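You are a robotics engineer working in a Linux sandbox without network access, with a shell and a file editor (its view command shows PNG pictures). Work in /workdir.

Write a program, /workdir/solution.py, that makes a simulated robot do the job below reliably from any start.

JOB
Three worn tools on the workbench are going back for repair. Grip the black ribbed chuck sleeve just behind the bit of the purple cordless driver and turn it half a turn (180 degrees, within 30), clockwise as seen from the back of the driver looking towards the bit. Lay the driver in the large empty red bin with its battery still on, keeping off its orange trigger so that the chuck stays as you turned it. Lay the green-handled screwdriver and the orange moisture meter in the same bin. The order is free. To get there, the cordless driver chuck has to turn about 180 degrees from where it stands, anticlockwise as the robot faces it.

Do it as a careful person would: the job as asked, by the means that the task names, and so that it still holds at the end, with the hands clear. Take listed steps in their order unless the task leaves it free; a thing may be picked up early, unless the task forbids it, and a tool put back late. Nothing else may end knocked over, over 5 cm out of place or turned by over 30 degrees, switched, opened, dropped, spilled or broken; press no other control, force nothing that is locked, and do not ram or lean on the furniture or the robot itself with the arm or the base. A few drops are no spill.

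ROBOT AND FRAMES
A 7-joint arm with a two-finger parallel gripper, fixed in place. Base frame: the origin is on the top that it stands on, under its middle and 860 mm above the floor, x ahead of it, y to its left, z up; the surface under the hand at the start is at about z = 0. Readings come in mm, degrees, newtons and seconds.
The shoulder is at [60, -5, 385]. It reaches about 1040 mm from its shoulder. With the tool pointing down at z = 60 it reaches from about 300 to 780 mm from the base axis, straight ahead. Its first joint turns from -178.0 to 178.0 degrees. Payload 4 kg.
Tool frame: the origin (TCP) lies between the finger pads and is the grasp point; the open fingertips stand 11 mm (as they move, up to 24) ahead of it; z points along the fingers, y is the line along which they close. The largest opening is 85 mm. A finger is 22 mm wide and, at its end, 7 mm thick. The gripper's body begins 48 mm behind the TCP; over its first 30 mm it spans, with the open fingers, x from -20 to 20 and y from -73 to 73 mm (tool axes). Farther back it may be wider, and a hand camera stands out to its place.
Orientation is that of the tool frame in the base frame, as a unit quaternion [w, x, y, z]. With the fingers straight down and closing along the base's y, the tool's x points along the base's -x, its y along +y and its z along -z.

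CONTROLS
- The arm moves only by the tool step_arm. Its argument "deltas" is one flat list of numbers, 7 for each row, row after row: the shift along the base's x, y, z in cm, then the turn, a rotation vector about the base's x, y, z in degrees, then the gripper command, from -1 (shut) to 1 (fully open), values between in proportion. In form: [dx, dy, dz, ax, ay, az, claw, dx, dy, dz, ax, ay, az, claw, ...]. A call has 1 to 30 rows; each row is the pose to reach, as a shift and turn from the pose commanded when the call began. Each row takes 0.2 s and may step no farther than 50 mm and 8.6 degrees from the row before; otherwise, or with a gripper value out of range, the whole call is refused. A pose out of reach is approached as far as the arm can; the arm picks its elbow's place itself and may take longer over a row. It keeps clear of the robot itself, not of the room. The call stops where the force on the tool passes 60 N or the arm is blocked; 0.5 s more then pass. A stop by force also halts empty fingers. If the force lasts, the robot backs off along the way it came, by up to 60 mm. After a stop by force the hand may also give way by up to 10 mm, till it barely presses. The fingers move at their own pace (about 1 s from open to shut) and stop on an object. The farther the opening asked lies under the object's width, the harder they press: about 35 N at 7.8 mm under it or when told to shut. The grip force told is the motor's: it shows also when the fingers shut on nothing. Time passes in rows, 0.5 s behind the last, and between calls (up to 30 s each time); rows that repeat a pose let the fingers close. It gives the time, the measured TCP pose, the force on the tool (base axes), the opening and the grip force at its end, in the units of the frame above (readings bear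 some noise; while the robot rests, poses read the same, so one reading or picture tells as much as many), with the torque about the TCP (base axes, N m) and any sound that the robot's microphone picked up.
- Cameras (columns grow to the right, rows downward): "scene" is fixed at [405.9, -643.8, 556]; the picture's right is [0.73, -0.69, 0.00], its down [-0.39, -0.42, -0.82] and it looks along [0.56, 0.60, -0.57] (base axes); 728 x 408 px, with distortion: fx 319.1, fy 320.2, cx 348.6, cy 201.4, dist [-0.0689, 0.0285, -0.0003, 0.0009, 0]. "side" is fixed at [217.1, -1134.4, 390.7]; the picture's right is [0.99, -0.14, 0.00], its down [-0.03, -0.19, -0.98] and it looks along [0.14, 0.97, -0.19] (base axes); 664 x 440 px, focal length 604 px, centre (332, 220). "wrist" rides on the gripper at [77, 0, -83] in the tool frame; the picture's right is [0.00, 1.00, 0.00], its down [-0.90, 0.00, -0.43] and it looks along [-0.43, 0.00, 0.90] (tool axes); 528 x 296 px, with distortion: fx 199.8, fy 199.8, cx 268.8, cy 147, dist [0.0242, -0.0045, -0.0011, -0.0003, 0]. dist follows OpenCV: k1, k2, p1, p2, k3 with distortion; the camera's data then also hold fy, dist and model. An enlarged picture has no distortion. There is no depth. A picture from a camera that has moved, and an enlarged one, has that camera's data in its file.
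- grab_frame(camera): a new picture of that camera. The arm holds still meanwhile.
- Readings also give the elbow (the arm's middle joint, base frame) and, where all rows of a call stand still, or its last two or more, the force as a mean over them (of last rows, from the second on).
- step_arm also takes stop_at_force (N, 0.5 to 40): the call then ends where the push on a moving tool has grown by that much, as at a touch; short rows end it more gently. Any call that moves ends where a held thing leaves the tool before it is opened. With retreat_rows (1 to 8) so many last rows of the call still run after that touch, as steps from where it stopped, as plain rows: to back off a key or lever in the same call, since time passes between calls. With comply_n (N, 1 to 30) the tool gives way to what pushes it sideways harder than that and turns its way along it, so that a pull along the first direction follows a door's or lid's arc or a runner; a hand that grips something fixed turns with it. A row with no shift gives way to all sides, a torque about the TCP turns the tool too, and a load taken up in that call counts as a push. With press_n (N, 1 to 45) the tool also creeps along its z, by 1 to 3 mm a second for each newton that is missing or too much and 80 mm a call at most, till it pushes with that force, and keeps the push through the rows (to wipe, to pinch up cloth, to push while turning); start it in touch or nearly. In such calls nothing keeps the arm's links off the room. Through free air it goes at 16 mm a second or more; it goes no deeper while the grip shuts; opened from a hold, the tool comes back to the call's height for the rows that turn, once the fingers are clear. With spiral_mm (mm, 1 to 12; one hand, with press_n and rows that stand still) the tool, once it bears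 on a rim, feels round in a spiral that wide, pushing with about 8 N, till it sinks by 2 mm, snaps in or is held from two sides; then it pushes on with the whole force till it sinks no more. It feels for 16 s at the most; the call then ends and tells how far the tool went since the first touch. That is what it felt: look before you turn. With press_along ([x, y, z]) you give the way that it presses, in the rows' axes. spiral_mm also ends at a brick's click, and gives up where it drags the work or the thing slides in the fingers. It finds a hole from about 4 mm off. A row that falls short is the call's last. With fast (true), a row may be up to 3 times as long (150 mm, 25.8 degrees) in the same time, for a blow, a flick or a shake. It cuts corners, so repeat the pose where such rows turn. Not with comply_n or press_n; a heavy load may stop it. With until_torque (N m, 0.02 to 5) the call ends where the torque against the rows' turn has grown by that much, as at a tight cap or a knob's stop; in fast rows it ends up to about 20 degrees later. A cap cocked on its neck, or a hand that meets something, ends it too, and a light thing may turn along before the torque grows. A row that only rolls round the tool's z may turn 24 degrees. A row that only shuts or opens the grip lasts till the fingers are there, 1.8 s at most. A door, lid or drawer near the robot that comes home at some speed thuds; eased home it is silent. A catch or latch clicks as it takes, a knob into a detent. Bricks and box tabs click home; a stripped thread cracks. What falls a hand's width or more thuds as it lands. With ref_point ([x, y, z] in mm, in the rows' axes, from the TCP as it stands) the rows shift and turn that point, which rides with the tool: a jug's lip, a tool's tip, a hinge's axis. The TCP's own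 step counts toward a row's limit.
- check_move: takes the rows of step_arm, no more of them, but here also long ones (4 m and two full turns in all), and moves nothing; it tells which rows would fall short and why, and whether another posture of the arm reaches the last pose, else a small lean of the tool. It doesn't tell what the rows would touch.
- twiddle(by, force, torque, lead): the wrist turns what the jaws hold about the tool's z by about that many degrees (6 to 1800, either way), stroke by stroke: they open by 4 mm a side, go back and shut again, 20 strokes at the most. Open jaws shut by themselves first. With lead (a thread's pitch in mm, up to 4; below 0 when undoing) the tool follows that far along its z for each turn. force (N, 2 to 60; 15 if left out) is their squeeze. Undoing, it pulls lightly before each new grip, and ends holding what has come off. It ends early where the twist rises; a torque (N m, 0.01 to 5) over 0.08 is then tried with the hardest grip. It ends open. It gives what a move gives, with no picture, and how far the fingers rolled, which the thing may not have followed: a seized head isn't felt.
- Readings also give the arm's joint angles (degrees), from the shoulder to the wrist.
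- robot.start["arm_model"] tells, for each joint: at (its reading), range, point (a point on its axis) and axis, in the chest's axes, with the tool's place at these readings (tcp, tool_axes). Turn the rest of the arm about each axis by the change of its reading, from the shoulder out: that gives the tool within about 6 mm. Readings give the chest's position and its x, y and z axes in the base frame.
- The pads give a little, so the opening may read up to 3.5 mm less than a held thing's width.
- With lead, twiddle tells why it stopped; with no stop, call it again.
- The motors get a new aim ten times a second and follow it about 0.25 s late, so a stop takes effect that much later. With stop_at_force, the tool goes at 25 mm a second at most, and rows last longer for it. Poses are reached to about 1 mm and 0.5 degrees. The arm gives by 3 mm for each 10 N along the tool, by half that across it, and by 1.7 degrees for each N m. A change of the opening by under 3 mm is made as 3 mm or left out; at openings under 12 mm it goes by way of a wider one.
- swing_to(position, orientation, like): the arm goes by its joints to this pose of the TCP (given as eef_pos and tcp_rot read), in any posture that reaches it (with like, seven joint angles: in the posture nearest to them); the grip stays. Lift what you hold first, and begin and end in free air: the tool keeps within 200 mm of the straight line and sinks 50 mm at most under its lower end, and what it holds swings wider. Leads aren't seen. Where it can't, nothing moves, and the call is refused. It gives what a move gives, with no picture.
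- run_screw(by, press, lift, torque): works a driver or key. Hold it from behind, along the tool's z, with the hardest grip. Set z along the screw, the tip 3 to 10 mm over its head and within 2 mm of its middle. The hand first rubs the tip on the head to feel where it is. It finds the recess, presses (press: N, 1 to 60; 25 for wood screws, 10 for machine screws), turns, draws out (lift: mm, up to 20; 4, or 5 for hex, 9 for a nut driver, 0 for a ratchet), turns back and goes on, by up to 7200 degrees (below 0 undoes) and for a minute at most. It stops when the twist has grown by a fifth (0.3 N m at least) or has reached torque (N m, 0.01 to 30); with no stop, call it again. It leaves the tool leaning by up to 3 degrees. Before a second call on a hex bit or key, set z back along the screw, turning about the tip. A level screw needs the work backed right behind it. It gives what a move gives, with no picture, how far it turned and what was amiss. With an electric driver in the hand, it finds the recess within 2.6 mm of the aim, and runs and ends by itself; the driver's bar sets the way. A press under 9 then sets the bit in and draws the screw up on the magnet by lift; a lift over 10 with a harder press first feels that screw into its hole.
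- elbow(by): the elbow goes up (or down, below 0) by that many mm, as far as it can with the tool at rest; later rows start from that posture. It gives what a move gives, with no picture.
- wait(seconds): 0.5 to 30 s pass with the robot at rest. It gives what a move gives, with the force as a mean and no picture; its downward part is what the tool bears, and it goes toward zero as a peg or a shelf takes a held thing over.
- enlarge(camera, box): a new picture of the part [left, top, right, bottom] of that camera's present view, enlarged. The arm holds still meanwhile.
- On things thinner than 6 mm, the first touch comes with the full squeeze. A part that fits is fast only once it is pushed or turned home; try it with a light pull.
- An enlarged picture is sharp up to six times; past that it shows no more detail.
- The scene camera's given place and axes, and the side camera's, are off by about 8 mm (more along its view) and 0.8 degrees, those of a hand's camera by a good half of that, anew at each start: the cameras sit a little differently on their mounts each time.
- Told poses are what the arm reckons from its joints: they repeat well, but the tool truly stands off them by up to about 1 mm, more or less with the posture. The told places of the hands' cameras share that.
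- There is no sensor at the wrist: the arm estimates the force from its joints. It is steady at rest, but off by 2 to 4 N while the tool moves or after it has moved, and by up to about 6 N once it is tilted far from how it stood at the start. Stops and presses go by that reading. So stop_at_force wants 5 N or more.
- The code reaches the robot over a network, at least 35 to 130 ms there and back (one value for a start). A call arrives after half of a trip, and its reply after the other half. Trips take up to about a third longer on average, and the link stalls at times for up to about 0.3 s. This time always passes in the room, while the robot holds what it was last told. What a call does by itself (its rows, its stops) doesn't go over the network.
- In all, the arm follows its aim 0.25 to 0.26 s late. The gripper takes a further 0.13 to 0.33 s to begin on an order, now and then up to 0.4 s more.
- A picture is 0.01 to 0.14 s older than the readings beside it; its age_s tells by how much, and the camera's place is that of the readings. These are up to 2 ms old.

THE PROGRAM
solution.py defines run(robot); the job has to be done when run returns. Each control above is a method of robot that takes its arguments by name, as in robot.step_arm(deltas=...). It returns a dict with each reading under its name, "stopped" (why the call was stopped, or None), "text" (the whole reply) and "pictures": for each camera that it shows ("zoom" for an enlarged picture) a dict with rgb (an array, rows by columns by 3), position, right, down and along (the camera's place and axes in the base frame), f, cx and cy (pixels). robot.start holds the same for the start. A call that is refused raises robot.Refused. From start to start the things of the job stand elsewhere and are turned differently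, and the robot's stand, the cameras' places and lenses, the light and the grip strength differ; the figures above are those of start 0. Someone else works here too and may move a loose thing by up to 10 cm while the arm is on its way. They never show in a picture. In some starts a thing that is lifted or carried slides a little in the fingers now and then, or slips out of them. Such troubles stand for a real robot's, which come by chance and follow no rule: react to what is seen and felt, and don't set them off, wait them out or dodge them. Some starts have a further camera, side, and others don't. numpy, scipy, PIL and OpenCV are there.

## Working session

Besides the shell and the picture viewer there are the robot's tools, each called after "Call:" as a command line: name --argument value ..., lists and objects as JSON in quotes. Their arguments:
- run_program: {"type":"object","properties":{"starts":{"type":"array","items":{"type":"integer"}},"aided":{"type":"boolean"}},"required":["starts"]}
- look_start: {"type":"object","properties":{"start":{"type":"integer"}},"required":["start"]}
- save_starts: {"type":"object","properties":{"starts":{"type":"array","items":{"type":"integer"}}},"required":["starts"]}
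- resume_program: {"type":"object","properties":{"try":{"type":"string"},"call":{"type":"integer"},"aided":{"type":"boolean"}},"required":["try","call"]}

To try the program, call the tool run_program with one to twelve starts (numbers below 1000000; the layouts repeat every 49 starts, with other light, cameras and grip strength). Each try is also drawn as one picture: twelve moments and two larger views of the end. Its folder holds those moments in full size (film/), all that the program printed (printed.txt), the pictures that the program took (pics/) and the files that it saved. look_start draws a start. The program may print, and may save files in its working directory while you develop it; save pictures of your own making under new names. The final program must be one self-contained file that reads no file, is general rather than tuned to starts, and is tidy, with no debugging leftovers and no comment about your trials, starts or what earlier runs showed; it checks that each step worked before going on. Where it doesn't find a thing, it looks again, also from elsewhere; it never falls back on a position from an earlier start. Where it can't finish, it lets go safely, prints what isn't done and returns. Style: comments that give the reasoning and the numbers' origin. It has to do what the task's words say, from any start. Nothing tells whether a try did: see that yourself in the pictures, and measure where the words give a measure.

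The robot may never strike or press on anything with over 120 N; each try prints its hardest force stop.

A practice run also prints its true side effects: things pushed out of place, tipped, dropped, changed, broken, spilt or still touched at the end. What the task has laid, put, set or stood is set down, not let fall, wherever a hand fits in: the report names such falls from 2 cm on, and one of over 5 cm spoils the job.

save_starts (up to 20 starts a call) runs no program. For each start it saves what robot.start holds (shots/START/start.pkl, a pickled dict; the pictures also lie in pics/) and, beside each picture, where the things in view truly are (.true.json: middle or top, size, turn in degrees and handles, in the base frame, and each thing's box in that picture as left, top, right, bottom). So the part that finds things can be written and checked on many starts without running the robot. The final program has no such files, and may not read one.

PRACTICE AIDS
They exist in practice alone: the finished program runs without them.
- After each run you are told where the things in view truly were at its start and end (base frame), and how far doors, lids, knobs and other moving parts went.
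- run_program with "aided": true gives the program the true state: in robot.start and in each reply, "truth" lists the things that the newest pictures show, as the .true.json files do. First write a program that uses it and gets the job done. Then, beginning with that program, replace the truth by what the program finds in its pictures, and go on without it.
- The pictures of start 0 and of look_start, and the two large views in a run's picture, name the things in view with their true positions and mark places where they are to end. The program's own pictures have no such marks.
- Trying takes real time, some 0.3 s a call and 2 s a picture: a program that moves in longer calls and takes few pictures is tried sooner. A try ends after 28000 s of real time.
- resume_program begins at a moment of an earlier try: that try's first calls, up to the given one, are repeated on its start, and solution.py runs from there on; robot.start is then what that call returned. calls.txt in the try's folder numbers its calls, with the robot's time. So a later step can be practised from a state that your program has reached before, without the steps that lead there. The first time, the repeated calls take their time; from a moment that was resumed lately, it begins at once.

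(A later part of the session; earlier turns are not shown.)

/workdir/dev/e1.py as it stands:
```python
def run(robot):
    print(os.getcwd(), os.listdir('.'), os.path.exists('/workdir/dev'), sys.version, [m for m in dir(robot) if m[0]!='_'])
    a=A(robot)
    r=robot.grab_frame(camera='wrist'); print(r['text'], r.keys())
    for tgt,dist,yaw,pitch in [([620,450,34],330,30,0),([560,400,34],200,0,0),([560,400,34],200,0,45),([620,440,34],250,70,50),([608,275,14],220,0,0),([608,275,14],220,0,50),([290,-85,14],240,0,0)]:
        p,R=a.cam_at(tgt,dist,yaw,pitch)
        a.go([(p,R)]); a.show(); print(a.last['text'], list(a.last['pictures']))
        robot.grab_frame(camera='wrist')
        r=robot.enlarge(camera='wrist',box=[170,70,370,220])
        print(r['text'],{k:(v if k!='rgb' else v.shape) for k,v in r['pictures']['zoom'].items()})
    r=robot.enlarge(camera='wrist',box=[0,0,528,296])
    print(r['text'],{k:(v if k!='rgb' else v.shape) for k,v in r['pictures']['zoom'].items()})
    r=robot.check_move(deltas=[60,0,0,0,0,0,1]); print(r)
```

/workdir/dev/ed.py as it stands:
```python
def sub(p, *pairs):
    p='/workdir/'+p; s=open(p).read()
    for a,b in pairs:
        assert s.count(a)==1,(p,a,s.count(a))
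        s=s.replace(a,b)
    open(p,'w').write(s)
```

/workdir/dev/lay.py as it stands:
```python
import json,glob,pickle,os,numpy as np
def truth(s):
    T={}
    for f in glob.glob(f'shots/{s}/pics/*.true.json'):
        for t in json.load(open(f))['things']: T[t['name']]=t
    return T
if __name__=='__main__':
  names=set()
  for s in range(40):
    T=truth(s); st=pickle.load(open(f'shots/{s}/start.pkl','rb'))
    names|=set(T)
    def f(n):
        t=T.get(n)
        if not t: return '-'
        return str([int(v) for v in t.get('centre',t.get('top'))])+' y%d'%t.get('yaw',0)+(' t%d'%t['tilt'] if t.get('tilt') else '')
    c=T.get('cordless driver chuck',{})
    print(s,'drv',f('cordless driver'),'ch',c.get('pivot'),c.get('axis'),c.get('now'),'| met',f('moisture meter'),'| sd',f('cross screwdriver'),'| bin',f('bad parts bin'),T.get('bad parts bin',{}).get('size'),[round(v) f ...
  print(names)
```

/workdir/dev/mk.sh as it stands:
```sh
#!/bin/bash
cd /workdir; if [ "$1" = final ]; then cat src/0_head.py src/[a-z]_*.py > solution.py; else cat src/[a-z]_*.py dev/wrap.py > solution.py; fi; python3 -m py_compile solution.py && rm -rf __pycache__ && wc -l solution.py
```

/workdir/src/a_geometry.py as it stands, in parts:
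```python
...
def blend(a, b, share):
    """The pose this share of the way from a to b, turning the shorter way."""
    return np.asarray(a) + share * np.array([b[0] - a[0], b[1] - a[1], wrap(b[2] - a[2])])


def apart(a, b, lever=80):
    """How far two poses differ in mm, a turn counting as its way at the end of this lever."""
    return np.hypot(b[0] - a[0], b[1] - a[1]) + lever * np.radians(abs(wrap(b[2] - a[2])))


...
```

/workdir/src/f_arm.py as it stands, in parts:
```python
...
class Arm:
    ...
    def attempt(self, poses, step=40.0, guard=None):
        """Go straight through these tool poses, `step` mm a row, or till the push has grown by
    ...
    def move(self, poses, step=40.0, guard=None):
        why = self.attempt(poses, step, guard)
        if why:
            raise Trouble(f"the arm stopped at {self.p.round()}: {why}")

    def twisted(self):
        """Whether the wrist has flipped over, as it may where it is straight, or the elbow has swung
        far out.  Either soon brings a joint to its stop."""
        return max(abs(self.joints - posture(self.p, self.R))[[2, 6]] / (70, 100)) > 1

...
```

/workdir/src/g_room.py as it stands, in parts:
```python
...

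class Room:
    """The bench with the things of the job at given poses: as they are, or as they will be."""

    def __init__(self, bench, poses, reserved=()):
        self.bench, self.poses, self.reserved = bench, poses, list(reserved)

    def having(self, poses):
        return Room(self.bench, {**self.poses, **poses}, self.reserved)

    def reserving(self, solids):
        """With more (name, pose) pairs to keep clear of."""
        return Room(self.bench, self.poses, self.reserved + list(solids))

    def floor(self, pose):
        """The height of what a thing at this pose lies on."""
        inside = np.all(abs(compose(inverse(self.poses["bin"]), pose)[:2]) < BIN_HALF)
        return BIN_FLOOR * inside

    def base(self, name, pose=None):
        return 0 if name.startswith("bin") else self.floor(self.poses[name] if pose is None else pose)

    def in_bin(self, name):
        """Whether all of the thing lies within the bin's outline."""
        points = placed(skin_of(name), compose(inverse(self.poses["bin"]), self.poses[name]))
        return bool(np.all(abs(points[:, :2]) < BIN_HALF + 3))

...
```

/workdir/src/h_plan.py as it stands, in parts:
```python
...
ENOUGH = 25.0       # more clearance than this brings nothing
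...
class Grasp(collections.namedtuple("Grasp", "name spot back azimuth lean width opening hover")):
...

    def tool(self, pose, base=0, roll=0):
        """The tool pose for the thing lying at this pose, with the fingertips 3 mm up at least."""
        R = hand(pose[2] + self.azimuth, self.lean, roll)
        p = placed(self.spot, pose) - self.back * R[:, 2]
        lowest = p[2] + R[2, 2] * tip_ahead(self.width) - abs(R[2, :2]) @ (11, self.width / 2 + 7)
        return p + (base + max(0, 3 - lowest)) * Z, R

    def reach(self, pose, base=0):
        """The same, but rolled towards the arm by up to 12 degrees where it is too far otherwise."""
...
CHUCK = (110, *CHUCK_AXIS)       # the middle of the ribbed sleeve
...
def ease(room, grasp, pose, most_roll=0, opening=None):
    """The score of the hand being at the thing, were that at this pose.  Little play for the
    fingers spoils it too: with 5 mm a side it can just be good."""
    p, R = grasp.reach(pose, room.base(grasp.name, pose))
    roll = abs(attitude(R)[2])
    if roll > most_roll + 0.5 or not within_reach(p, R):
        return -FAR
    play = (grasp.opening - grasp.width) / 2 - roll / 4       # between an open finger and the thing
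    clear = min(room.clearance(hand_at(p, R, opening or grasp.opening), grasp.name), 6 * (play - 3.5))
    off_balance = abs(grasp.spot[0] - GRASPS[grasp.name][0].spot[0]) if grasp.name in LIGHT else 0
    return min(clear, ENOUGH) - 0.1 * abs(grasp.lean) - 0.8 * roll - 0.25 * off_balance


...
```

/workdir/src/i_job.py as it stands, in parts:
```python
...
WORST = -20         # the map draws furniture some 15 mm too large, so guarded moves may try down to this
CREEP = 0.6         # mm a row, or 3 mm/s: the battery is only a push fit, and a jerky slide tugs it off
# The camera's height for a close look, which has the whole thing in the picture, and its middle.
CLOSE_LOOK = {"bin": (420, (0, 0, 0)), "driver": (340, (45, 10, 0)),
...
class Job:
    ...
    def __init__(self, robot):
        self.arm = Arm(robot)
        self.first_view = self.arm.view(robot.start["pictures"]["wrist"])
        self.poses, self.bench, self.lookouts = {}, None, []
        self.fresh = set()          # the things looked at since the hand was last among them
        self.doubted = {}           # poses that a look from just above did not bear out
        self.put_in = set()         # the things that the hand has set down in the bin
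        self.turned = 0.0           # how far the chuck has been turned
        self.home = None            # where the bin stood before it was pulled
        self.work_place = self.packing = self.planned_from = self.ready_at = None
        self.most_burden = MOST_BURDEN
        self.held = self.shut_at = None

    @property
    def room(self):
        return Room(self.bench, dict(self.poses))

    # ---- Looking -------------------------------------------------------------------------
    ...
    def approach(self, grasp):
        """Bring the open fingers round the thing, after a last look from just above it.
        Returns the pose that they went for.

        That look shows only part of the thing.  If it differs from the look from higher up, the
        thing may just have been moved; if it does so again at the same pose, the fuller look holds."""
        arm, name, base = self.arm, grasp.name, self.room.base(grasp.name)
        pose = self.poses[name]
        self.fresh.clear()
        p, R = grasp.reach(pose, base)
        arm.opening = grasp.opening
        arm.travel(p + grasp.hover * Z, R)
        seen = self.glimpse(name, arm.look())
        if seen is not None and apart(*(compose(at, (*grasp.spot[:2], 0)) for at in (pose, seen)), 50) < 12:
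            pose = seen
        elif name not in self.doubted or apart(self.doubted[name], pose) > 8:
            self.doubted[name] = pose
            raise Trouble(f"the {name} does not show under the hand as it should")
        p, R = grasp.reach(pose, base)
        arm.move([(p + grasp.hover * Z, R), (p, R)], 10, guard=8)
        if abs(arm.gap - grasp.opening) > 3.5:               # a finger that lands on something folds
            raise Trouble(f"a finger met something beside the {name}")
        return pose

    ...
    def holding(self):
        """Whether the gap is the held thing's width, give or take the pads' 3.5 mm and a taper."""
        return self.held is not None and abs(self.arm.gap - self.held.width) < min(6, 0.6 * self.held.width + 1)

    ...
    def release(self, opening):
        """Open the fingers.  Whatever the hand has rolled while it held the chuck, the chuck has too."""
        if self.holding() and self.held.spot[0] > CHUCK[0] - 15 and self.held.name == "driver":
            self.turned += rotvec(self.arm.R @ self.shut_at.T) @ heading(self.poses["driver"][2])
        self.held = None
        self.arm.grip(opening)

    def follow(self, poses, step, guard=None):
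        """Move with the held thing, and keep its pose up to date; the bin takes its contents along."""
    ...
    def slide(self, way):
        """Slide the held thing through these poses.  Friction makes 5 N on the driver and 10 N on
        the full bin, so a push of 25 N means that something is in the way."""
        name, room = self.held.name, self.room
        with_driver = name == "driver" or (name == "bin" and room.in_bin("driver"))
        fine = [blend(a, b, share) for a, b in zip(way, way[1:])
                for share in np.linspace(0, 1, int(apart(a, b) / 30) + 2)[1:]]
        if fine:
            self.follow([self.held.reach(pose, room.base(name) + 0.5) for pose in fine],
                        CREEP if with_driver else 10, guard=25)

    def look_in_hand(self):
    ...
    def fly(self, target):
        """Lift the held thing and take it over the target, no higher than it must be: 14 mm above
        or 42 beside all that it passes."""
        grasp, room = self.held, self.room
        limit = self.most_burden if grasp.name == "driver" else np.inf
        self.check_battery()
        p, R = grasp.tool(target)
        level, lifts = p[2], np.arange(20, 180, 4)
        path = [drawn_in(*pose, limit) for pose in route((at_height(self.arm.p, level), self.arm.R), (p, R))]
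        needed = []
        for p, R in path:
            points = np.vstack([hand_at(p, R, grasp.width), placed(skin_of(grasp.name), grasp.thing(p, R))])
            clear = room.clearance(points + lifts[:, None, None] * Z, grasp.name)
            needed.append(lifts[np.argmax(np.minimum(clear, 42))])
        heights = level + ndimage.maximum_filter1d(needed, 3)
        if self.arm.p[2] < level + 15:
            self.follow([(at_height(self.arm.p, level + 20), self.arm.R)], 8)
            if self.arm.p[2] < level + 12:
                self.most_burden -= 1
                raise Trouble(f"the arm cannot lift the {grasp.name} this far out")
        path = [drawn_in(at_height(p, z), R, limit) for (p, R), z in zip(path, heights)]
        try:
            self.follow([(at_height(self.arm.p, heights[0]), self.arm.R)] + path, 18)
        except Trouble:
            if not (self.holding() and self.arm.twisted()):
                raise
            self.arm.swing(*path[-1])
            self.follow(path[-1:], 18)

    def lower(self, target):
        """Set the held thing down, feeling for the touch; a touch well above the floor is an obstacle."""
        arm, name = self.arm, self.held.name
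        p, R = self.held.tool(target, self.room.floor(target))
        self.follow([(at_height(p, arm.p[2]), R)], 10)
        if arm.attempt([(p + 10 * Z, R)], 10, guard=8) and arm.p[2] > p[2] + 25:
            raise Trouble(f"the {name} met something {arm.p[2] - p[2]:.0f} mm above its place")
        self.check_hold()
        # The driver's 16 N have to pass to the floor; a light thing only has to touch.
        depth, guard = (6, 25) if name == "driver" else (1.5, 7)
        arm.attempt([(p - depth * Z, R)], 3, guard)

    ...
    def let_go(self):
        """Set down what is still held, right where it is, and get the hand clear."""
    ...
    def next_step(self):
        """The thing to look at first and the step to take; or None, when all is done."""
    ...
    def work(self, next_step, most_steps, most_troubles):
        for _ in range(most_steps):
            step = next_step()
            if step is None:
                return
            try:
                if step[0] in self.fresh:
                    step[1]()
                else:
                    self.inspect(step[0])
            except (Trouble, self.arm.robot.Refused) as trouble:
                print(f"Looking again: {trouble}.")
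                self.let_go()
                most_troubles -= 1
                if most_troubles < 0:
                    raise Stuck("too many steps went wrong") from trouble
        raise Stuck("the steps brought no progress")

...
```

```bash
cd /workdir && cp -r src dev/src_bak_027 && cat > /tmp/e.py <<'EOF'
import sys; sys.path.insert(0, '/workdir/dev')
from ed import sub
sub('src/i_job.py',
('''CREEP = 0.6         # mm a row, or 3 mm/s: the battery is only a push fit, and a jerky slide tugs it off
''', '''# The battery is only a push fit, and a slide that judders tugs it off.  So the driver creeps, at
# 1.5 to 3 mm/s, and is steadied: pressed down at its chuck, or relieved at its handle, by about 4 N.
# In mm a row, and mm above the height at which it was gripped:
SLIDES = {"by the chuck": (0.3, -2), "by the handle": (0.4, 3), "in the bin": (0.6, 0.5), "without it": (10, 0.5)}
'''),
('''        if self.holding() and self.held.spot[0] > CHUCK[0] - 15 and self.held.name == "driver":
''', '''        if self.holding() and self.held.on_chuck():
'''),
('''        with_driver = name == "driver" or (name == "bin" and room.in_bin("driver"))
        fine = [blend(a, b, share) for a, b in zip(way, way[1:])
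                for share in np.linspace(0, 1, int(apart(a, b) / 30) + 2)[1:]]
        if fine:
            self.follow([self.held.reach(pose, room.base(name) + 0.5) for pose in fine],
                        CREEP if with_driver else 10, guard=25)
''', '''        step, lift = SLIDES["by the chuck" if self.held.on_chuck() else "by the handle" if name == "driver"
                            else "in the bin" if name == "bin" and room.in_bin("driver") else "without it"]
        fine = [blend(a, b, share) for a, b in zip(way, way[1:])
                for share in np.linspace(0, 1, int(apart(a, b) / 30) + 2)[1:]]
        if fine:
            self.follow([self.held.reach(pose, room.base(name) + lift) for pose in way[:1] + fine], step, guard=25)
'''),
('''no higher than it must be: 14 mm above
        or 42 beside all that it passes."""''', '''no higher than it must be: 19 mm above
        or 57 beside all that it passes, which allows for its slipping a little."""'''),
('np.minimum(clear, 42)', 'np.minimum(clear, 57)'),
('''        arm.move([(p + grasp.hover * Z, R), (p, R)], 10, guard=8)
        if abs(arm.gap - grasp.opening) > 3.5:               # a finger that lands on something folds
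''', '''        arm.move([(p + grasp.hover * Z, R)], 10)
        if arm.descend(p, R) or abs(arm.gap - grasp.opening) > 3.5:      # a finger that lands on something folds
'''),
('''        if arm.attempt([(p + 10 * Z, R)], 10, guard=8) and arm.p[2] > p[2] + 25:
''', '''        if arm.descend(p + 10 * Z, R) and arm.p[2] > p[2] + 25:
'''),
('''        self.held = self.shut_at = None
''', '''        self.held = self.shut_at = self.chosen = None
        self.setbacks = collections.Counter()        # how often each grip has gone wrong
'''),
('''        return Room(self.bench, dict(self.poses))
''', '''        return Room(self.bench, dict(self.poses), [], self.setbacks)
'''),
('''        pose = self.poses[name]
        self.fresh.clear()
''', '''        pose, self.chosen = self.poses[name], grasp.kind()
        self.fresh.clear()
'''),
('''            step = next_step()
''', '''            step, self.chosen = next_step(), None
'''),
('''                self.let_go()
                most_troubles -= 1
''', '''                self.let_go()
                self.setbacks[self.chosen] += 1
                most_troubles -= 1
'''),
)
sub('src/f_arm.py',
('''    def twisted(self):
''', '''    def descend(self, p, R):
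        """Go down to this pose, or till a touch; returns whether it was stopped.  The joints'
        friction can feign 10 N as the arm turns back, so a first stop is tried a little harder."""
        return all(self.attempt([(p, R)], 10, guard) for guard in (9, 15))

    def twisted(self):
'''))
sub('src/g_room.py',
('''    """The bench with the things of the job at given poses: as they are, or as they will be."""

    def __init__(self, bench, poses, reserved=()):
        self.bench, self.poses, self.reserved = bench, poses, list(reserved)

    def having(self, poses):
        return Room(self.bench, {**self.poses, **poses}, self.reserved)

    def reserving(self, solids):
        """With more (name, pose) pairs to keep clear of."""
        return Room(self.bench, self.poses, self.reserved + list(solids))
''', '''    """The bench with the things of the job at given poses: as they are, or as they will be."""

    def having(self, poses):
        return self._replace(poses={**self.poses, **poses})

    def reserving(self, solids):
        """With more (name, pose) pairs to keep clear of."""
        return self._replace(reserved=self.reserved + solids)
'''),
('class Room:', 'class Room(collections.namedtuple("Room", "bench poses reserved setbacks")):'))
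sub('src/h_plan.py',
('''    def tool(self, pose, base=0, roll=0):
''', '''    def kind(self):
        return self.name, self.spot, self.azimuth, self.lean

    def on_chuck(self):
        return self.name == "driver" and self.spot[0] > CHUCK[0] - 15

    def tool(self, pose, base=0, roll=0):
'''),
('''    fingers spoils it too: with 5 mm a side it can just be good."""''',
 '''    fingers spoils it too: with 5 mm a side it can just be good.  One failure of a grip may be
    chance; each further one makes another grip look better."""'''),
('''    return min(clear, ENOUGH) - 0.1 * abs(grasp.lean) - 0.8 * roll - 0.25 * off_balance
''', '''    failures = max(room.setbacks[grasp.kind()] - 1, 0)
    return min(clear, ENOUGH) - 0.1 * abs(grasp.lean) - 0.8 * roll - 0.25 * off_balance - 4 * failures
'''))
EOF
python3 /tmp/e.py && grep -n "Room(" dev/*.py src/*.py | cut -c1-160; cat dev/sim.py
```

```text
dev/sim.py:15:    return Room(b,poses),rot,dx
src/g_room.py:84:class Room(collections.namedtuple("Room", "bench poses reserved setbacks")):
src/i_job.py:43:        return Room(self.bench, dict(self.poses), [], self.setbacks)
exec(open('dev/common.py').read())
from lay import truth
def world(s):
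    T=truth(s); poses={n:tpose(T,n) for n in MODELS}
    rot=wrap(poses['driver'][2]-180); h=placed((*poses['driver'][:2],0),(0,0,-rot)); dx=round((h[0]-649)/50)*50
    b=Bench.__new__(Bench); b.low=np.array([-500.,-1300,0]); y,x=np.mgrid[:520,:360]; g=np.dstack([x*5.,y*5.,x*0.])+b.low
    q=placed(g,(0,0,-rot)); u,v=q[...,0]-dx,q[...,1]; H=np.zeros(u.shape)
    for x0,x1,y0,y1,hh in [(95,280,105,340,46),(140,350,435,640,70),(210,330,455,550,135),(345,520,590,700,80),(708,990,165,325,125),(-900,2000,680,2000,390)]:
        H[(u>=x0)&(u<=x1)&(v>=y0)&(v<=y1)]=hh
    d,_=pickle.load(open('dev/bench37.pkl','rb')); c=((np.dstack([u+150,v])-d['low'][:2])/5+.5).astype(int)
    real=d['height'][np.clip(c[...,1],0,d['height'].shape[0]-1),np.clip(c[...,0],0,d['height'].shape[1]-1)]
    m=((u>80)&(u<530)&(v>80)&(v<670))|((u>660)&(u<900)&(v>130)&(v<360)); H[m]=real[m]
    H[np.hypot(g[...,0]-30,g[...,1])<100]=390
    b.height=H; b.outward=heading(rot-90)[:2]; b.edge=150
    return Room(b,poses),rot,dx
def picture(room,rot,extra=(),hands=(),text='',s=0.36):
    im=np.full((int(920*s),int(1200*s),3),255,np.uint8)
    def px(P): P=placed(P,(0,0,-rot)); return np.c_[(P[:,0]+0)*s,(680-P[:,1])*s].astype(np.int32)
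    y,x=np.mgrid[:im.shape[0],:im.shape[1]]; g=placed(np.dstack([x/s,680-y/s,x*0]),(0,0,rot)); b=room.bench
    c=np.clip(((g-b.low)/5+.5).astype(int),0,None); h=b.height[np.minimum(c[...,1],b.height.shape[0]-1),np.minimum(c[...,0],b.height.shape[1]-1)]
    im[b.inland(g)<0]=(255,230,200); im[h>0]=np.clip(210-h[h>0],60,255)[:,None]
    C={'bin':(0,0,255),'driver':(160,0,130),'meter':(0,140,255),'screwdriver':(0,150,0)}
    for n,p in extra:
        for _,part in MODELS[n]: cv2.polylines(im,[cv2.convexHull(px(placed(part,p)))],True,C[n])
    for n,p in room.poses.items():
        for _,part in MODELS[n]:
            if n=='bin': cv2.polylines(im,[cv2.convexHull(px(placed(part,p)))],True,C[n],2)
            else: cv2.fillConvexPoly(im,cv2.convexHull(px(placed(part,p))),C[n])
    cv2.putText(im,text,(3,14),0,.5,(0,0,0),1); return im
def chain(s):
    room,rot,dx=world(s); first=room; t0=time.time(); out=[]; extra=[]; home=room.poses['bin']
    sc,W,pk=plan_work_place(room,PACKINGS,MOST_BURDEN); t1=time.time()
    if W is None: print(s,'NO W'); return picture(room,rot,text=str(s))
    out.append('W%.0f pk%d d%.0f in%.0f'%(sc,[i for i,p in enumerate(PACKINGS) if p is pk][0],apart(W,home),room.bench.inland(W)))
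    def note(tag,m):
        out.append('%s %.0f'%(tag,m.score)+('' if m.grasp is None or not m.grasp.lean else 'L%d'%m.grasp.lean)+(' x%d'%m.grasp.spot[0] if m.grasp and m.grasp.name in LIGHT and m.grasp.spot!=GRASPS[m.grasp.name][0].spot else '')+(' s%.0f'%apart(room.poses[m.grasp.name],m.way[-1]) if m.grasp and m.target is not None and apart(room.poses[m.grasp.name],m.way[-1])>1 else '')+('!!' if m.score<GOOD-3 else ''))
    def park(n):
        nonlocal room
        m=plan_parking(room,n,W,pk); note('park '+n[0],m)
        if m.grasp: room=room.having({n:m.target}); extra.append((n,m.target))
    for n in in_the_way(room,W): park(n)
    if apart(W,home)>1:
        m=plan_bin_slide(room,W); note('pull',m); room=room.having({'bin':W}); extra.append(('bin',W))
    for n in LIGHT:
        m=plan_carry(room,n,slots_for(n,W,pk))
        if m.score<GOOD-5: park(n); m=plan_carry(room,n,slots_for(n,W,pk))
        note(n[0],m)
        if m.grasp: room=room.having({n:m.target}); extra.append((n,m.target))
    if radius(room.poses['driver'])>HANDY:
        m=plan_drag(room); note('drag',m); room=room.having({'driver':m.way[-1]})
    a,g,r=plan_strokes(room); out.append('turn %.0f %s'%(a,'' if r==(-30,30) else r))
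    m=plan_carry(room,'driver',slots_for('driver',W,pk)); note('drv',m)
    if m.grasp: room=room.having({'driver':m.target}); extra+=[('driver',m.way[-1]),('driver',m.target)]
    if apart(W,home)>1: note('push',plan_bin_slide(room,home))
    print(s,'k%d'%(dx/50),'%.0f/%.0fs'%(t1-t0,time.time()-t1),' | '.join(out),flush=True)
    return picture(first,rot,extra,text=str(s))
if __name__=='__main__':
    S=[int(a) for a in sys.argv[2:]]; cv2.imwrite(sys.argv[1],mont([chain(s) for s in S],4))
```

```bash
cd /workdir && sed -i 's/Room(b,poses)/Room(b,poses,[],collections.Counter())/' dev/sim.py && python3 dev/sim.py /tmp/s.png 9 31 && dev/mk.sh
```

```text
9 k0 3/8s W35 pk5 d115 in121 | park s 22 | pull 24 | s 22L-13 | park m -16!! | m 18 x-10 | drag 25 | turn 25  | drv 15 s102 | push 21
31 k1 3/9s W37 pk7 d99 in134 | pull 25 | s 15 | park m 1L-26 x38!! | m 12L13 | drag 25 | turn 25  | drv 15 s113 | push 23
1904 solution.py
```

Call:
run_program --starts '[3,9,23,25,31,33,39,2]' --aided true

```text
start 3: the program ran to its end; ended at 364 s after 164 calls; force stops 0; side effects: none; picture: runs/028_start3/film.png
truly, at the start (base frame, mm): cordless driver chuck middle [132.0, 698.0, 34.0], turned to -0.0 degrees (shut 0.0, open 360.0); cross screwdriver middle [197.0, 218.0, 15.0], turned 40.0 degrees; bad parts bin top [520.0, 520.0, 4.0], turned -142.0 degrees; cordless driver middle [154.0, 815.0, 34.0], turned -135.0 degrees; moisture meter middle [315.0, 409.0, 14.0], turned 52.0 degrees; moisture meter power switch middle [347.0, 384.0, 44.0], turned to -0.0 degrees (shut 0.0, open 50.0)
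truly, at the end (base frame, mm): cordless driver chuck middle [132.0, 698.0, 34.0], turned to -0.0 degrees (shut 0.0, open 360.0); cross screwdriver middle [144.0, 271.0, 15.0], turned 41.0 degrees; bad parts bin top [522.0, 510.0, 4.0], turned -142.0 degrees; cordless driver middle [154.0, 815.0, 34.0], turned -135.0 degrees; moisture meter middle [219.0, 410.0, 14.0], turned 56.0 degrees; parts bin middle [522.0, 510.0, 35.0], turned -142.0 degrees; moisture meter power switch middle [252.0, 387.0, 44.0], turned to -0.0 degrees (shut 0.0, open 50.0); black screw middle [470.0, 760.0, 102.0], slid to 0.0 (shut 0.0, open 25.0); brass screw middle [513.0, 803.0, 102.0], slid to 0.0 (shut 0.0, open 25.0); first nail middle [428.0, 817.0, 102.0], slid to 0.0 (shut 0.0, open 25.0)
truly, parts that move: cordless driver chuck turns from 0 (shut) to 360 (open) degrees: -0 at the start, -0 to -0 on the way, -0 at the end; moisture meter power switch turns from 0 (shut) to 50 (open) degrees: -0 at the start, -0 to -0 on the way, -0 at the end; black screw slides from 0 (shut) to 25 (open) mm: 0 at the start, 0 to 0 on the way, 0 at the end; brass screw slides from 0 (shut) to 25 (open) mm: 0 at the start, 0 to 0 on the way, 0 at the end; first nail slides from 0 (shut) to 25 (open) mm: 0 at the start, 0 to 0 on the way, 0 at the end; zinc screw slides from 0 (shut) to 25 (open) mm: 0 at the start, 0 to 0 on the way, 0 at the end; second nail slides from 0 (shut) to 25 (open) mm: 0 at the start, 0 to 0 on the way, 0 at the end; cordless driver direction switch turns from 0 (shut) to 50 (open) degrees: 0 at the start, 0 to 0 on the way, 0 at the end
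Looking again: the screwdriver does not show under the hand as it should.
Looking again: there is no room to grip the screwdriver.
Looking again: there is no room to grip the screwdriver.
Looking again: there is no room to grip the screwdriver.
Looking again: there is no room to grip the screwdriver.
Looking again: there is no room to grip the screwdriver.
Looking again: there is no room to grip the screwdriver.
Looking again: there is no room to grip the screwdriver.
Looking again: there is no room to grip the screwdriver.
Looking again: there is no room to grip the screwdriver.
Looking again: there is no room to grip the screwdriver.
Looking again: there is no room to grip the screwdriver.
Looking again: there is no room to grip the screwdriver.
Looking again: there is no room to grip the screwdriver.
Looking again: there is no room to grip the screwdriver.
Giving up: too many steps went wrong.
Not done: the screwdriver is not laid in the bin; the meter is not laid in the bin; the driver is not laid in the bin; the chuck is turned by 0 of 180 degrees.

start 9: the program ran to its end; ended at 558 s after 202 calls; force stops 0; side effects: none; picture: runs/028_start9/film.png
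truly, at the start (base frame, mm): cordless driver chuck middle [400.0, -537.0, 34.0], turned to -0.0 degrees (shut 0.0, open 360.0); cross screwdriver middle [14.0, -508.0, 15.0], turned -150.0 degrees; bad parts bin top [-1.0, -745.0, 4.0], turned 90.0 degrees; cordless driver middle [467.0, -635.0, 34.0], turned 90.0 degrees; moisture meter middle [73.0, -250.0, 14.0], turned -175.0 degrees; cordless driver direction switch middle [355.0, -640.0, 40.0], turned to 0.0 degrees (shut 0.0, open 50.0); moisture meter power switch middle [69.0, -210.0, 44.0], turned to -0.0 degrees (shut 0.0, open 50.0); black screw middle [205.0, -820.0, 102.0], slid to 0.0 (shut 0.0, open 25.0); pine block middle [170.0, -190.0, 19.0], turned -89.0 degrees; first nail middle [275.0, -830.0, 102.0], slid to 0.0 (shut 0.0, open 25.0)
truly, at the end (base frame, mm): cordless driver chuck middle [67.0, -782.0, 38.0], turned to 179.0 degrees (shut 0.0, open 360.0); cross screwdriver middle [-104.0, -781.0, 19.0], turned 135.0 degrees; bad parts bin top [-13.0, -733.0, 4.0], turned 89.0 degrees; cordless driver middle [7.0, -680.0, 38.0], turned -94.0 degrees; moisture meter middle [10.0, -791.0, 18.0], turned 17.0 degrees; cordless driver trigger middle [23.0, -706.0, 38.0], slid to -0.0 (shut 0.0, open 8.0); battery pack middle [-114.0, -666.0, 38.0], turned -94.0 degrees; cordless driver direction switch middle [120.0, -683.0, 44.0], turned to 0.0 degrees (shut 0.0, open 50.0); parts bin middle [-13.0, -733.0, 35.0], turned 89.0 degrees; moisture meter power switch middle [22.0, -830.0, 48.0], turned to -0.0 degrees (shut 0.0, open 50.0); black screw middle [205.0, -820.0, 102.0], slid to 0.0 (shut 0.0, open 25.0); brass screw middle [205.0, -880.0, 102.0], slid to 0.0 (shut 0.0, open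 25.0); first nail middle [275.0, -830.0, 102.0], slid to 0.0 (shut 0.0, open 25.0); zinc screw middle [205.0, -940.0, 102.0], slid to 0.0 (shut 0.0, open 25.0); second nail middle [275.0, -910.0, 102.0], slid to 0.0 (shut 0.0, open 25.0)
truly, parts that move: cordless driver chuck turns from 0 (shut) to 360 (open) degrees: -0 at the start, -0.5 to 179 on the way, 179 at the end; cordless driver direction switch turns from 0 (shut) to 50 (open) degrees: 0 at the start, 0 to 0 on the way, 0 at the end; moisture meter power switch turns from 0 (shut) to 50 (open) degrees: -0 at the start, -0 to -0 on the way, -0 at the end; black screw slides from 0 (shut) to 25 (open) mm: 0 at the start, 0 to 0 on the way, 0 at the end; first nail slides from 0 (shut) to 25 (open) mm: 0 at the start, 0 to 0 on the way, 0 at the end; brass screw slides from 0 (shut) to 25 (open) mm: 0 at the start, 0 to 0 on the way, 0 at the end; second nail slides from 0 (shut) to 25 (open) mm: 0 at the start, 0 to 0 on the way, 0 at the end; cordless driver trigger slides from 0 (shut) to 8 (open) mm: -0 at the start, -0 to -0 on the way, -0 at the end
Done: the chuck is turned and all three tools lie in the bin.

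start 23: the program ran to its end; ended at 623 s after 199 calls; force stops 0; side effects: none; picture: runs/028_start23/film.png
truly, at the start (base frame, mm): cordless driver chuck middle [400.0, -587.0, 34.0], turned to -0.0 degrees (shut 0.0, open 360.0); cross screwdriver middle [7.0, -245.0, 15.0], turned -173.0 degrees; bad parts bin top [-4.0, -886.0, 4.0], turned 9.0 degrees; cordless driver middle [468.0, -685.0, 34.0], turned 90.0 degrees; moisture meter middle [398.0, -504.0, 14.0], turned -50.0 degrees; moisture meter power switch middle [367.0, -530.0, 44.0], turned to -0.0 degrees (shut 0.0, open 50.0); cordless driver direction switch middle [355.0, -690.0, 40.0], turned to 0.0 degrees (shut 0.0, open 50.0); black screw middle [205.0, -870.0, 102.0], slid to 0.0 (shut 0.0, open 25.0); pine block middle [170.0, -240.0, 19.0], turned -89.0 degrees; first nail middle [275.0, -880.0, 102.0], slid to 0.0 (shut 0.0, open 25.0); treated block middle [280.0, -240.0, 19.0], turned -89.0 degrees; cordless driver trigger middle [449.0, -660.0, 34.0], slid to -0.0 (shut 0.0, open 8.0); brass screw middle [205.0, -930.0, 102.0], slid to 0.0 (shut 0.0, open 25.0); parts bin middle [-4.0, -886.0, 35.0], turned 9.0 degrees
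truly, at the end (base frame, mm): cordless driver chuck middle [-50.0, -971.0, 38.0], turned to 177.9 degrees (shut 0.0, open 360.0); cross screwdriver middle [-104.0, -832.0, 19.0], turned -117.0 degrees; bad parts bin top [-16.0, -882.0, 4.0], turned 8.0 degrees; cordless driver middle [38.0, -891.0, 38.0], turned -172.0 degrees; moisture meter middle [-77.0, -903.0, 18.0], turned -39.0 degrees; battery pack middle [25.0, -769.0, 38.0], turned -172.0 degrees; cordless driver trigger middle [15.0, -912.0, 38.0], slid to -0.0 (shut 0.0, open 8.0); parts bin middle [-16.0, -882.0, 35.0], turned 8.0 degrees; black screw middle [205.0, -870.0, 102.0], slid to 0.0 (shut 0.0, open 25.0); moisture meter power switch middle [-103.0, -934.0, 48.0], turned to -0.0 degrees (shut 0.0, open 50.0); brass screw middle [205.0, -930.0, 102.0], slid to 0.0 (shut 0.0, open 25.0); cordless driver direction switch middle [58.0, -1002.0, 44.0], turned to 0.0 degrees (shut 0.0, open 50.0); zinc screw middle [205.0, -990.0, 102.0], slid to 0.0 (shut 0.0, open 25.0); first nail middle [275.0, -880.0, 102.0], slid to 0.0 (shut 0.0, open 25.0); second nail middle [275.0, -960.0, 102.0], slid to 0.0 (shut 0.0, open 25.0); green deck screw middle [205.0, -1050.0, 77.0], slid to 24.5 (shut 0.0, open 25.0)
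truly, parts that move: cordless driver chuck turns from 0 (shut) to 360 (open) degrees: -0 at the start, -0.3 to 178.7 on the way, 177.9 at the end; moisture meter power switch turns from 0 (shut) to 50 (open) degrees: -0 at the start, -0 to -0 on the way, -0 at the end; cordless driver direction switch turns from 0 (shut) to 50 (open) degrees: 0 at the start, 0 to 0 on the way, 0 at the end; black screw slides from 0 (shut) to 25 (open) mm: 0 at the start, 0 to 0 on the way, 0 at the end; first nail slides from 0 (shut) to 25 (open) mm: 0 at the start, 0 to 0 on the way, 0 at the end; cordless driver trigger slides from 0 (shut) to 8 (open) mm: -0 at the start, -0 to -0 on the way, -0 at the end; brass screw slides from 0 (shut) to 25 (open) mm: 0 at the start, 0 to 0 on the way, 0 at the end; zinc screw slides from 0 (shut) to 25 (open) mm: 0 at the start, 0 to 0 on the way, 0 at the end
Done: the chuck is turned and all three tools lie in the bin.

start 25: the program ran to its end; ended at 459 s after 159 calls; force stops 0; side effects: none; picture: runs/028_start25/film.png
truly, at the start (base frame, mm): cordless driver chuck middle [698.0, -132.0, 34.0], turned to -0.0 degrees (shut 0.0, open 360.0); cross screwdriver middle [108.0, -220.0, 15.0], turned -169.0 degrees; bad parts bin top [412.0, -426.0, 4.0], turned -125.0 degrees; cordless driver middle [815.0, -154.0, 34.0], turned 135.0 degrees; moisture meter middle [580.0, -79.0, 14.0], turned 71.0 degrees; parts bin middle [412.0, -426.0, 35.0], turned -125.0 degrees; pine block middle [290.0, -50.0, 19.0], turned -44.0 degrees
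truly, at the end (base frame, mm): cordless driver chuck middle [454.0, -509.0, 38.0], turned to 175.5 degrees (shut 0.0, open 360.0); cross screwdriver middle [312.0, -422.0, 19.0], turned 99.0 degrees; bad parts bin top [412.0, -426.0, 4.0], turned -125.0 degrees; cordless driver middle [458.0, -390.0, 38.0], turned -126.0 degrees; moisture meter middle [396.0, -497.0, 18.0], turned -16.0 degrees; battery pack middle [363.0, -314.0, 38.0], turned -126.0 degrees; cordless driver trigger middle [458.0, -421.0, 38.0], slid to -0.0 (shut 0.0, open 8.0); parts bin middle [412.0, -426.0, 35.0], turned -125.0 degrees; moisture meter power switch middle [385.0, -536.0, 48.0], turned to -0.0 degrees (shut 0.0, open 50.0); cordless driver direction switch middle [552.0, -453.0, 44.0], turned to 0.0 degrees (shut 0.0, open 50.0); pine block middle [290.0, -50.0, 19.0], turned -44.0 degrees
truly, parts that move: cordless driver chuck turns from 0 (shut) to 360 (open) degrees: -0 at the start, -0.5 to 177.6 on the way, 175.5 at the end; black screw slides from 0 (shut) to 25 (open) mm: 0 at the start, 0 to 0 on the way, 0 at the end; brass screw slides from 0 (shut) to 25 (open) mm: 0 at the start, 0 to 0 on the way, 0 at the end; first nail slides from 0 (shut) to 25 (open) mm: 0 at the start, 0 to 0 on the way, 0 at the end; zinc screw slides from 0 (shut) to 25 (open) mm: 0 at the start, 0 to 0 on the way, 0 at the end; second nail slides from 0 (shut) to 25 (open) mm: 0 at the start, 0 to 0 on the way, 0 at the end; green deck screw slides from 0 (shut) to 25 (open) mm: 24.5 at the start, 24.5 to 24.5 on the way, 24.5 at the end; third nail slides from 0 (shut) to 25 (open) mm: 0 at the start, 0 to 0 on the way, 0 at the end
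Done: the chuck is turned and all three tools lie in the bin.

start 31: the program ran to its end; ended at 1016 s after 405 calls; force stops 0; side effects: bin bad parts tipped; meter on the floor; bin bad parts on the floor; screwdriver on the floor; bin bad parts was pushed out of place; pack was pushed out of place; picture: runs/028_start31/film.png
truly, at the start (base frame, mm): cordless driver chuck middle [587.0, 400.0, 34.0], turned to -0.0 degrees (shut 0.0, open 360.0); cross screwdriver middle [460.0, -30.0, 15.0], turned 101.0 degrees; bad parts bin top [795.0, -2.0, 4.0], turned 180.0 degrees; cordless driver middle [685.0, 467.0, 34.0], turned 180.0 degrees; moisture meter middle [373.0, 393.0, 14.0], turned -92.0 degrees; parts bin middle [795.0, -2.0, 35.0], turned 180.0 degrees; black screw middle [870.0, 205.0, 102.0], slid to 0.0 (shut 0.0, open 25.0); cordless driver direction switch middle [690.0, 354.0, 40.0], turned to 0.0 degrees (shut 0.0, open 50.0); pine block middle [240.0, 170.0, 19.0], turned 1.0 degrees
truly, at the end (base frame, mm): cordless driver chuck middle [647.0, 227.0, 28.0], turned to 133.5 degrees (shut 0.0, open 360.0); cross screwdriver middle [883.0, -687.0, -848.0], turned -39.0 degrees; cordless driver middle [622.0, 111.0, 33.0], turned 43.0 degrees; moisture meter middle [765.0, -475.0, -846.0], turned 1.0 degrees; square outlet box middle [80.0, 600.0, 20.0], turned 6.0 degrees; work light power switch middle [-55.0, 448.0, 94.0], turned to -0.0 degrees (shut 0.0, open 50.0); battery pack middle [-118.0, 564.0, 54.0], turned -15.0 degrees; battery charger plug middle [430.0, 680.0, 200.0], turned 0.0 degrees; work light middle [-130.0, 520.0, 107.0], turned -15.0 degrees; battery pack middle [320.0, 500.0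, 84.0], turned 0.0 degrees
truly, parts that move: cordless driver chuck turns from 0 (shut) to 360 (open) degrees: -0 at the start, -0.1 to 178.1 on the way, 133.5 at the end; black screw slides from 0 (shut) to 25 (open) mm: 0 at the start, 0 to 0 on the way, 0 at the end; cordless driver direction switch turns from 0 (shut) to 50 (open) degrees: 0 at the start, 0 to 0.1 on the way, 0.1 at the end; first nail slides from 0 (shut) to 25 (open) mm: 0 at the start, 0 to 0 on the way, 0 at the end; brass screw slides from 0 (shut) to 25 (open) mm: 0 at the start, 0 to 0 on the way, 0 at the end; second nail slides from 0 (shut) to 25 (open) mm: 0 at the start, 0 to 0 on the way, 0 at the end; zinc screw slides from 0 (shut) to 25 (open) mm: 0 at the start, 0 to 0 on the way, 0 at the end; green deck screw slides from 0 (shut) to 25 (open) mm: 24.5 at the start, 24.5 to 24.5 on the way, 24.5 at the end
Looking again: the meter does not show under the hand as it should.
Looking again: the driver met something 35 mm above its place.
Looking again: the bin is no longer where it was.
Looking again: the bin is no longer where it was.
Looking again: the bin is no longer where it was.
Looking again: the bin is no longer where it was.
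Looking again: the bin is no longer where it was.
Looking again: the bin is no longer where it was.
Looking again: the arm stopped at [625.  61. 130.]: stopped in row 30: the held thing left the tool; the commanded pose is now the measured one.
Looking again: a finger met something beside the driver.
Looking again: a finger met something beside the driver.
Giving up: the battery was heard coming off the driver.
Not done: the driver is not laid in the bin; the battery is off; the bin is not back in its place.

start 33: the program ran to its end; ended at 1216 s after 509 calls; force stops 0; side effects: bin bad parts tipped; meter on the floor; bin bad parts on the floor; screwdriver on the floor; bin bad parts was pushed out of place; picture: runs/028_start33/film.png
truly, at the start (base frame, mm): cordless driver chuck middle [587.0, 400.0, 34.0], turned to -0.0 degrees (shut 0.0, open 360.0); cross screwdriver middle [442.0, 186.0, 15.0], turned -39.0 degrees; bad parts bin top [822.0, -36.0, 4.0], turned 86.0 degrees; cordless driver middle [685.0, 467.0, 34.0], turned 180.0 degrees; moisture meter middle [480.0, 399.0, 14.0], turned -133.0 degrees; pine block middle [240.0, 170.0, 19.0], turned 1.0 degrees; cordless driver direction switch middle [690.0, 354.0, 40.0], turned to 0.0 degrees (shut 0.0, open 50.0); moisture meter power switch middle [450.0, 427.0, 44.0], turned to -0.0 degrees (shut 0.0, open 50.0); treated block middle [240.0, 280.0, 19.0], turned 1.0 degrees; black screw middle [870.0, 205.0, 102.0], slid to 0.0 (shut 0.0, open 25.0)
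truly, at the end (base frame, mm): cordless driver chuck middle [426.0, 192.0, 34.0], turned to 154.5 degrees (shut 0.0, open 360.0); cross screwdriver middle [515.0, -409.0, -845.0], turned -32.0 degrees; cordless driver middle [514.0, 272.0, 34.0], turned -172.0 degrees; moisture meter middle [828.0, -497.0, -846.0], turned 132.0 degrees; square outlet box middle [80.0, 600.0, 20.0], turned 6.0 degrees; work light power switch middle [-55.0, 448.0, 94.0], turned to -0.0 degrees (shut 0.0, open 50.0); battery pack middle [-118.0, 563.0, 54.0], turned -15.0 degrees; battery charger plug middle [430.0, 680.0, 200.0], turned 0.0 degrees; work light middle [-130.0, 520.0, 107.0], turned -15.0 degrees; battery pack middle [320.0, 500.0, 84.0], turned 0.0 degrees
truly, parts that move: cordless driver chuck turns from 0 (shut) to 360 (open) degrees: -0 at the start, -0.6 to 180.5 on the way, 154.5 at the end; cordless driver direction switch turns from 0 (shut) to 50 (open) degrees: 0 at the start, 0 to 0 on the way, 0 at the end; moisture meter power switch turns from 0 (shut) to 50 (open) degrees: -0 at the start, -0 to -0 on the way, -0 at the end; black screw slides from 0 (shut) to 25 (open) mm: 0 at the start, 0 to 0 on the way, 0 at the end; first nail slides from 0 (shut) to 25 (open) mm: 0 at the start, 0 to 0 on the way, 0 at the end; brass screw slides from 0 (shut) to 25 (open) mm: 0 at the start, 0 to 0 on the way, 0 at the end; second nail slides from 0 (shut) to 25 (open) mm: 0 at the start, 0 to 0 on the way, 0 at the end; cordless driver trigger slides from 0 (shut) to 8 (open) mm: -0 at the start, -0 to -0 on the way, -0 at the end
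Looking again: the arm stopped at [459. 241.  98.]: stopped in row 8: the held thing left the tool; the commanded pose is now the measured one.
Looking again: the arm stopped at [456. 246.  94.]: stopped in row 7: the held thing left the tool; the commanded pose is now the measured one.
Looking again: the driver met something 38 mm above its place.
Looking again: the bin is no longer where it was.
Looking again: the bin is no longer where it was.
Looking again: the bin is no longer where it was.
Looking again: the bin is no longer where it was.
Looking again: the bin is no longer where it was.
Looking again: the bin is no longer where it was.
Looking again: the bin is no longer where it was.
Looking again: the bin is no longer where it was.
Looking again: the bin is no longer where it was.
Looking again: the bin is no longer where it was.
Looking again: the bin is no longer where it was.
Looking again: the bin is no longer where it was.
Giving up: too many steps went wrong.
Not done: the driver is not laid in the bin; the bin is not back in its place.

start 39: the program ran to its end; ended at 845 s after 268 calls; force stops 0; side effects: none; picture: runs/028_start39/film.png
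truly, at the start (base frame, mm): cordless driver chuck middle [769.0, -203.0, 34.0], turned to -0.0 degrees (shut 0.0, open 360.0); cross screwdriver middle [144.0, -295.0, 15.0], turned -49.0 degrees; bad parts bin top [672.0, -675.0, 4.0], turned 44.0 degrees; cordless driver middle [885.0, -225.0, 34.0], turned 135.0 degrees; moisture meter middle [541.0, -297.0, 14.0], turned 23.0 degrees; battery pack middle [651.0, 57.0, 84.0], turned -45.0 degrees; treated block middle [438.0, -42.0, 19.0], turned -44.0 degrees; moisture meter power switch middle [557.0, -335.0, 44.0], turned to -0.0 degrees (shut 0.0, open 50.0); pine block middle [361.0, -120.0, 19.0], turned -44.0 degrees; battery charger plug middle [856.0, 106.0, 200.0], turned -45.0 degrees; switch box middle [396.0, 113.0, 35.0], turned -55.0 degrees; cordless driver direction switch middle [809.0, -308.0, 40.0], turned to 0.0 degrees (shut 0.0, open 50.0); cordless driver trigger middle [855.0, -220.0, 34.0], slid to -0.0 (shut 0.0, open 8.0); duplex receptacle middle [276.0, -7.0, 13.0], turned -40.0 degrees; battery charger cord middle [816.0, 99.0, 55.0]; box of wood screws middle [884.0, 7.0, 30.0], turned -47.0 degrees
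truly, at the end (base frame, mm): cordless driver chuck middle [628.0, -577.0, 38.0], turned to 178.4 degrees (shut 0.0, open 360.0); cross screwdriver middle [754.0, -658.0, 19.0], turned 97.0 degrees; bad parts bin top [655.0, -675.0, 4.0], turned 44.0 degrees; cordless driver middle [607.0, -694.0, 38.0], turned 45.0 degrees; moisture meter middle [691.0, -623.0, 18.0], turned 177.0 degrees; cordless driver direction switch middle [523.0, -618.0, 44.0], turned to 0.0 degrees (shut 0.0, open 50.0); cordless driver trigger middle [611.0, -664.0, 38.0], slid to -0.0 (shut 0.0, open 8.0); moisture meter power switch middle [693.0, -582.0, 48.0], turned to -0.0 degrees (shut 0.0, open 50.0); parts bin middle [655.0, -675.0, 35.0], turned 44.0 degrees; black screw middle [831.0, -541.0, 102.0], slid to 0.0 (shut 0.0, open 25.0); battery pack middle [689.0, -784.0, 38.0], turned 45.0 degrees; brass screw middle [873.0, -583.0, 102.0], slid to 0.0 (shut 0.0, open 25.0); first nail middle [887.0, -499.0, 102.0], slid to 0.0 (shut 0.0, open 25.0); zinc screw middle [916.0, -626.0, 102.0], slid to 0.0 (shut 0.0, open 25.0); second nail middle [944.0, -555.0, 102.0], slid to 0.0 (shut 0.0, open 25.0)
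truly, parts that move: cordless driver chuck turns from 0 (shut) to 360 (open) degrees: -0 at the start, -1 to 179.3 on the way, 178.4 at the end; moisture meter power switch turns from 0 (shut) to 50 (open) degrees: -0 at the start, -0 to -0 on the way, -0 at the end; cordless driver direction switch turns from 0 (shut) to 50 (open) degrees: 0 at the start, 0 to 0.1 on the way, 0 at the end; cordless driver trigger slides from 0 (shut) to 8 (open) mm: -0 at the start, -0 to -0 on the way, -0 at the end; black screw slides from 0 (shut) to 25 (open) mm: 0 at the start, 0 to 0 on the way, 0 at the end; first nail slides from 0 (shut) to 25 (open) mm: 0 at the start, 0 to 0 on the way, 0 at the end; brass screw slides from 0 (shut) to 25 (open) mm: 0 at the start, 0 to 0 on the way, 0 at the end; zinc screw slides from 0 (shut) to 25 (open) mm: 0 at the start, 0 to 0 on the way, 0 at the end
Looking again: the arm stopped at [ 116. -262.   50.]: stopped in row 4: the held thing left the tool; the commanded pose is now the measured one.
Looking again: the arm stopped at [ 599. -288.  124.]: stopped in row 11: the held thing left the tool; the commanded pose is now the measured one.
Done: the chuck is turned and all three tools lie in the bin.

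start 2: the program ran to its end; ended at 499 s after 188 calls; force stops 0; side effects: none; picture: runs/028_start2/film.png
truly, at the start (base frame, mm): cordless driver chuck middle [537.0, 400.0, 34.0], turned to -0.0 degrees (shut 0.0, open 360.0); cross screwdriver middle [375.0, 209.0, 15.0], turned -111.0 degrees; bad parts bin top [745.0, -2.0, 4.0], turned 180.0 degrees; cordless driver middle [635.0, 467.0, 34.0], turned 180.0 degrees; moisture meter middle [514.0, 247.0, 14.0], turned 157.0 degrees; parts bin middle [745.0, -2.0, 35.0], turned 180.0 degrees; moisture meter power switch middle [530.0, 284.0, 44.0], turned to -0.0 degrees (shut 0.0, open 50.0); black screw middle [820.0, 205.0, 102.0], slid to 0.0 (shut 0.0, open 25.0)
truly, at the end (base frame, mm): cordless driver chuck middle [786.0, 65.0, 38.0], turned to 180.1 degrees (shut 0.0, open 360.0); cross screwdriver middle [789.0, -102.0, 19.0], turned -136.0 degrees; bad parts bin top [738.0, -18.0, 4.0], turned 178.0 degrees; cordless driver middle [684.0, 5.0, 38.0], turned -4.0 degrees; moisture meter middle [806.0, 10.0, 18.0], turned 107.0 degrees; cordless driver trigger middle [710.0, 21.0, 38.0], slid to -0.0 (shut 0.0, open 8.0); battery pack middle [671.0, -116.0, 38.0], turned -4.0 degrees; cordless driver direction switch middle [687.0, 118.0, 44.0], turned to 0.0 degrees (shut 0.0, open 50.0); parts bin middle [738.0, -18.0, 35.0], turned 178.0 degrees; moisture meter power switch middle [845.0, 21.0, 48.0], turned to -0.0 degrees (shut 0.0, open 50.0); black screw middle [820.0, 205.0, 102.0], slid to 0.0 (shut 0.0, open 25.0); brass screw middle [880.0, 205.0, 102.0], slid to 0.0 (shut 0.0, open 25.0); first nail middle [830.0, 275.0, 102.0], slid to 0.0 (shut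 0.0, open 25.0); zinc screw middle [940.0, 205.0, 102.0], slid to 0.0 (shut 0.0, open 25.0); second nail middle [910.0, 275.0, 102.0], slid to 0.0 (shut 0.0, open 25.0)
truly, parts that move: cordless driver chuck turns from 0 (shut) to 360 (open) degrees: -0 at the start, -0.4 to 180.1 on the way, 180.1 at the end; moisture meter power switch turns from 0 (shut) to 50 (open) degrees: -0 at the start, -0 to -0 on the way, -0 at the end; black screw slides from 0 (shut) to 25 (open) mm: 0 at the start, 0 to 0 on the way, 0 at the end; brass screw slides from 0 (shut) to 25 (open) mm: 0 at the start, 0 to 0 on the way, 0 at the end; first nail slides from 0 (shut) to 25 (open) mm: 0 at the start, 0 to 0 on the way, 0 at the end; zinc screw slides from 0 (shut) to 25 (open) mm: 0 at the start, 0 to 0 on the way, 0 at the end; second nail slides from 0 (shut) to 25 (open) mm: 0 at the start, 0 to 0 on the way, 0 at the end; third nail slides from 0 (shut) to 25 (open) mm: 0 at the start, 0 to 0 on the way, 0 at the end
Looking again: the bin does not show under the hand as it should.
Done: the chuck is turned and all three tools lie in the bin.
```

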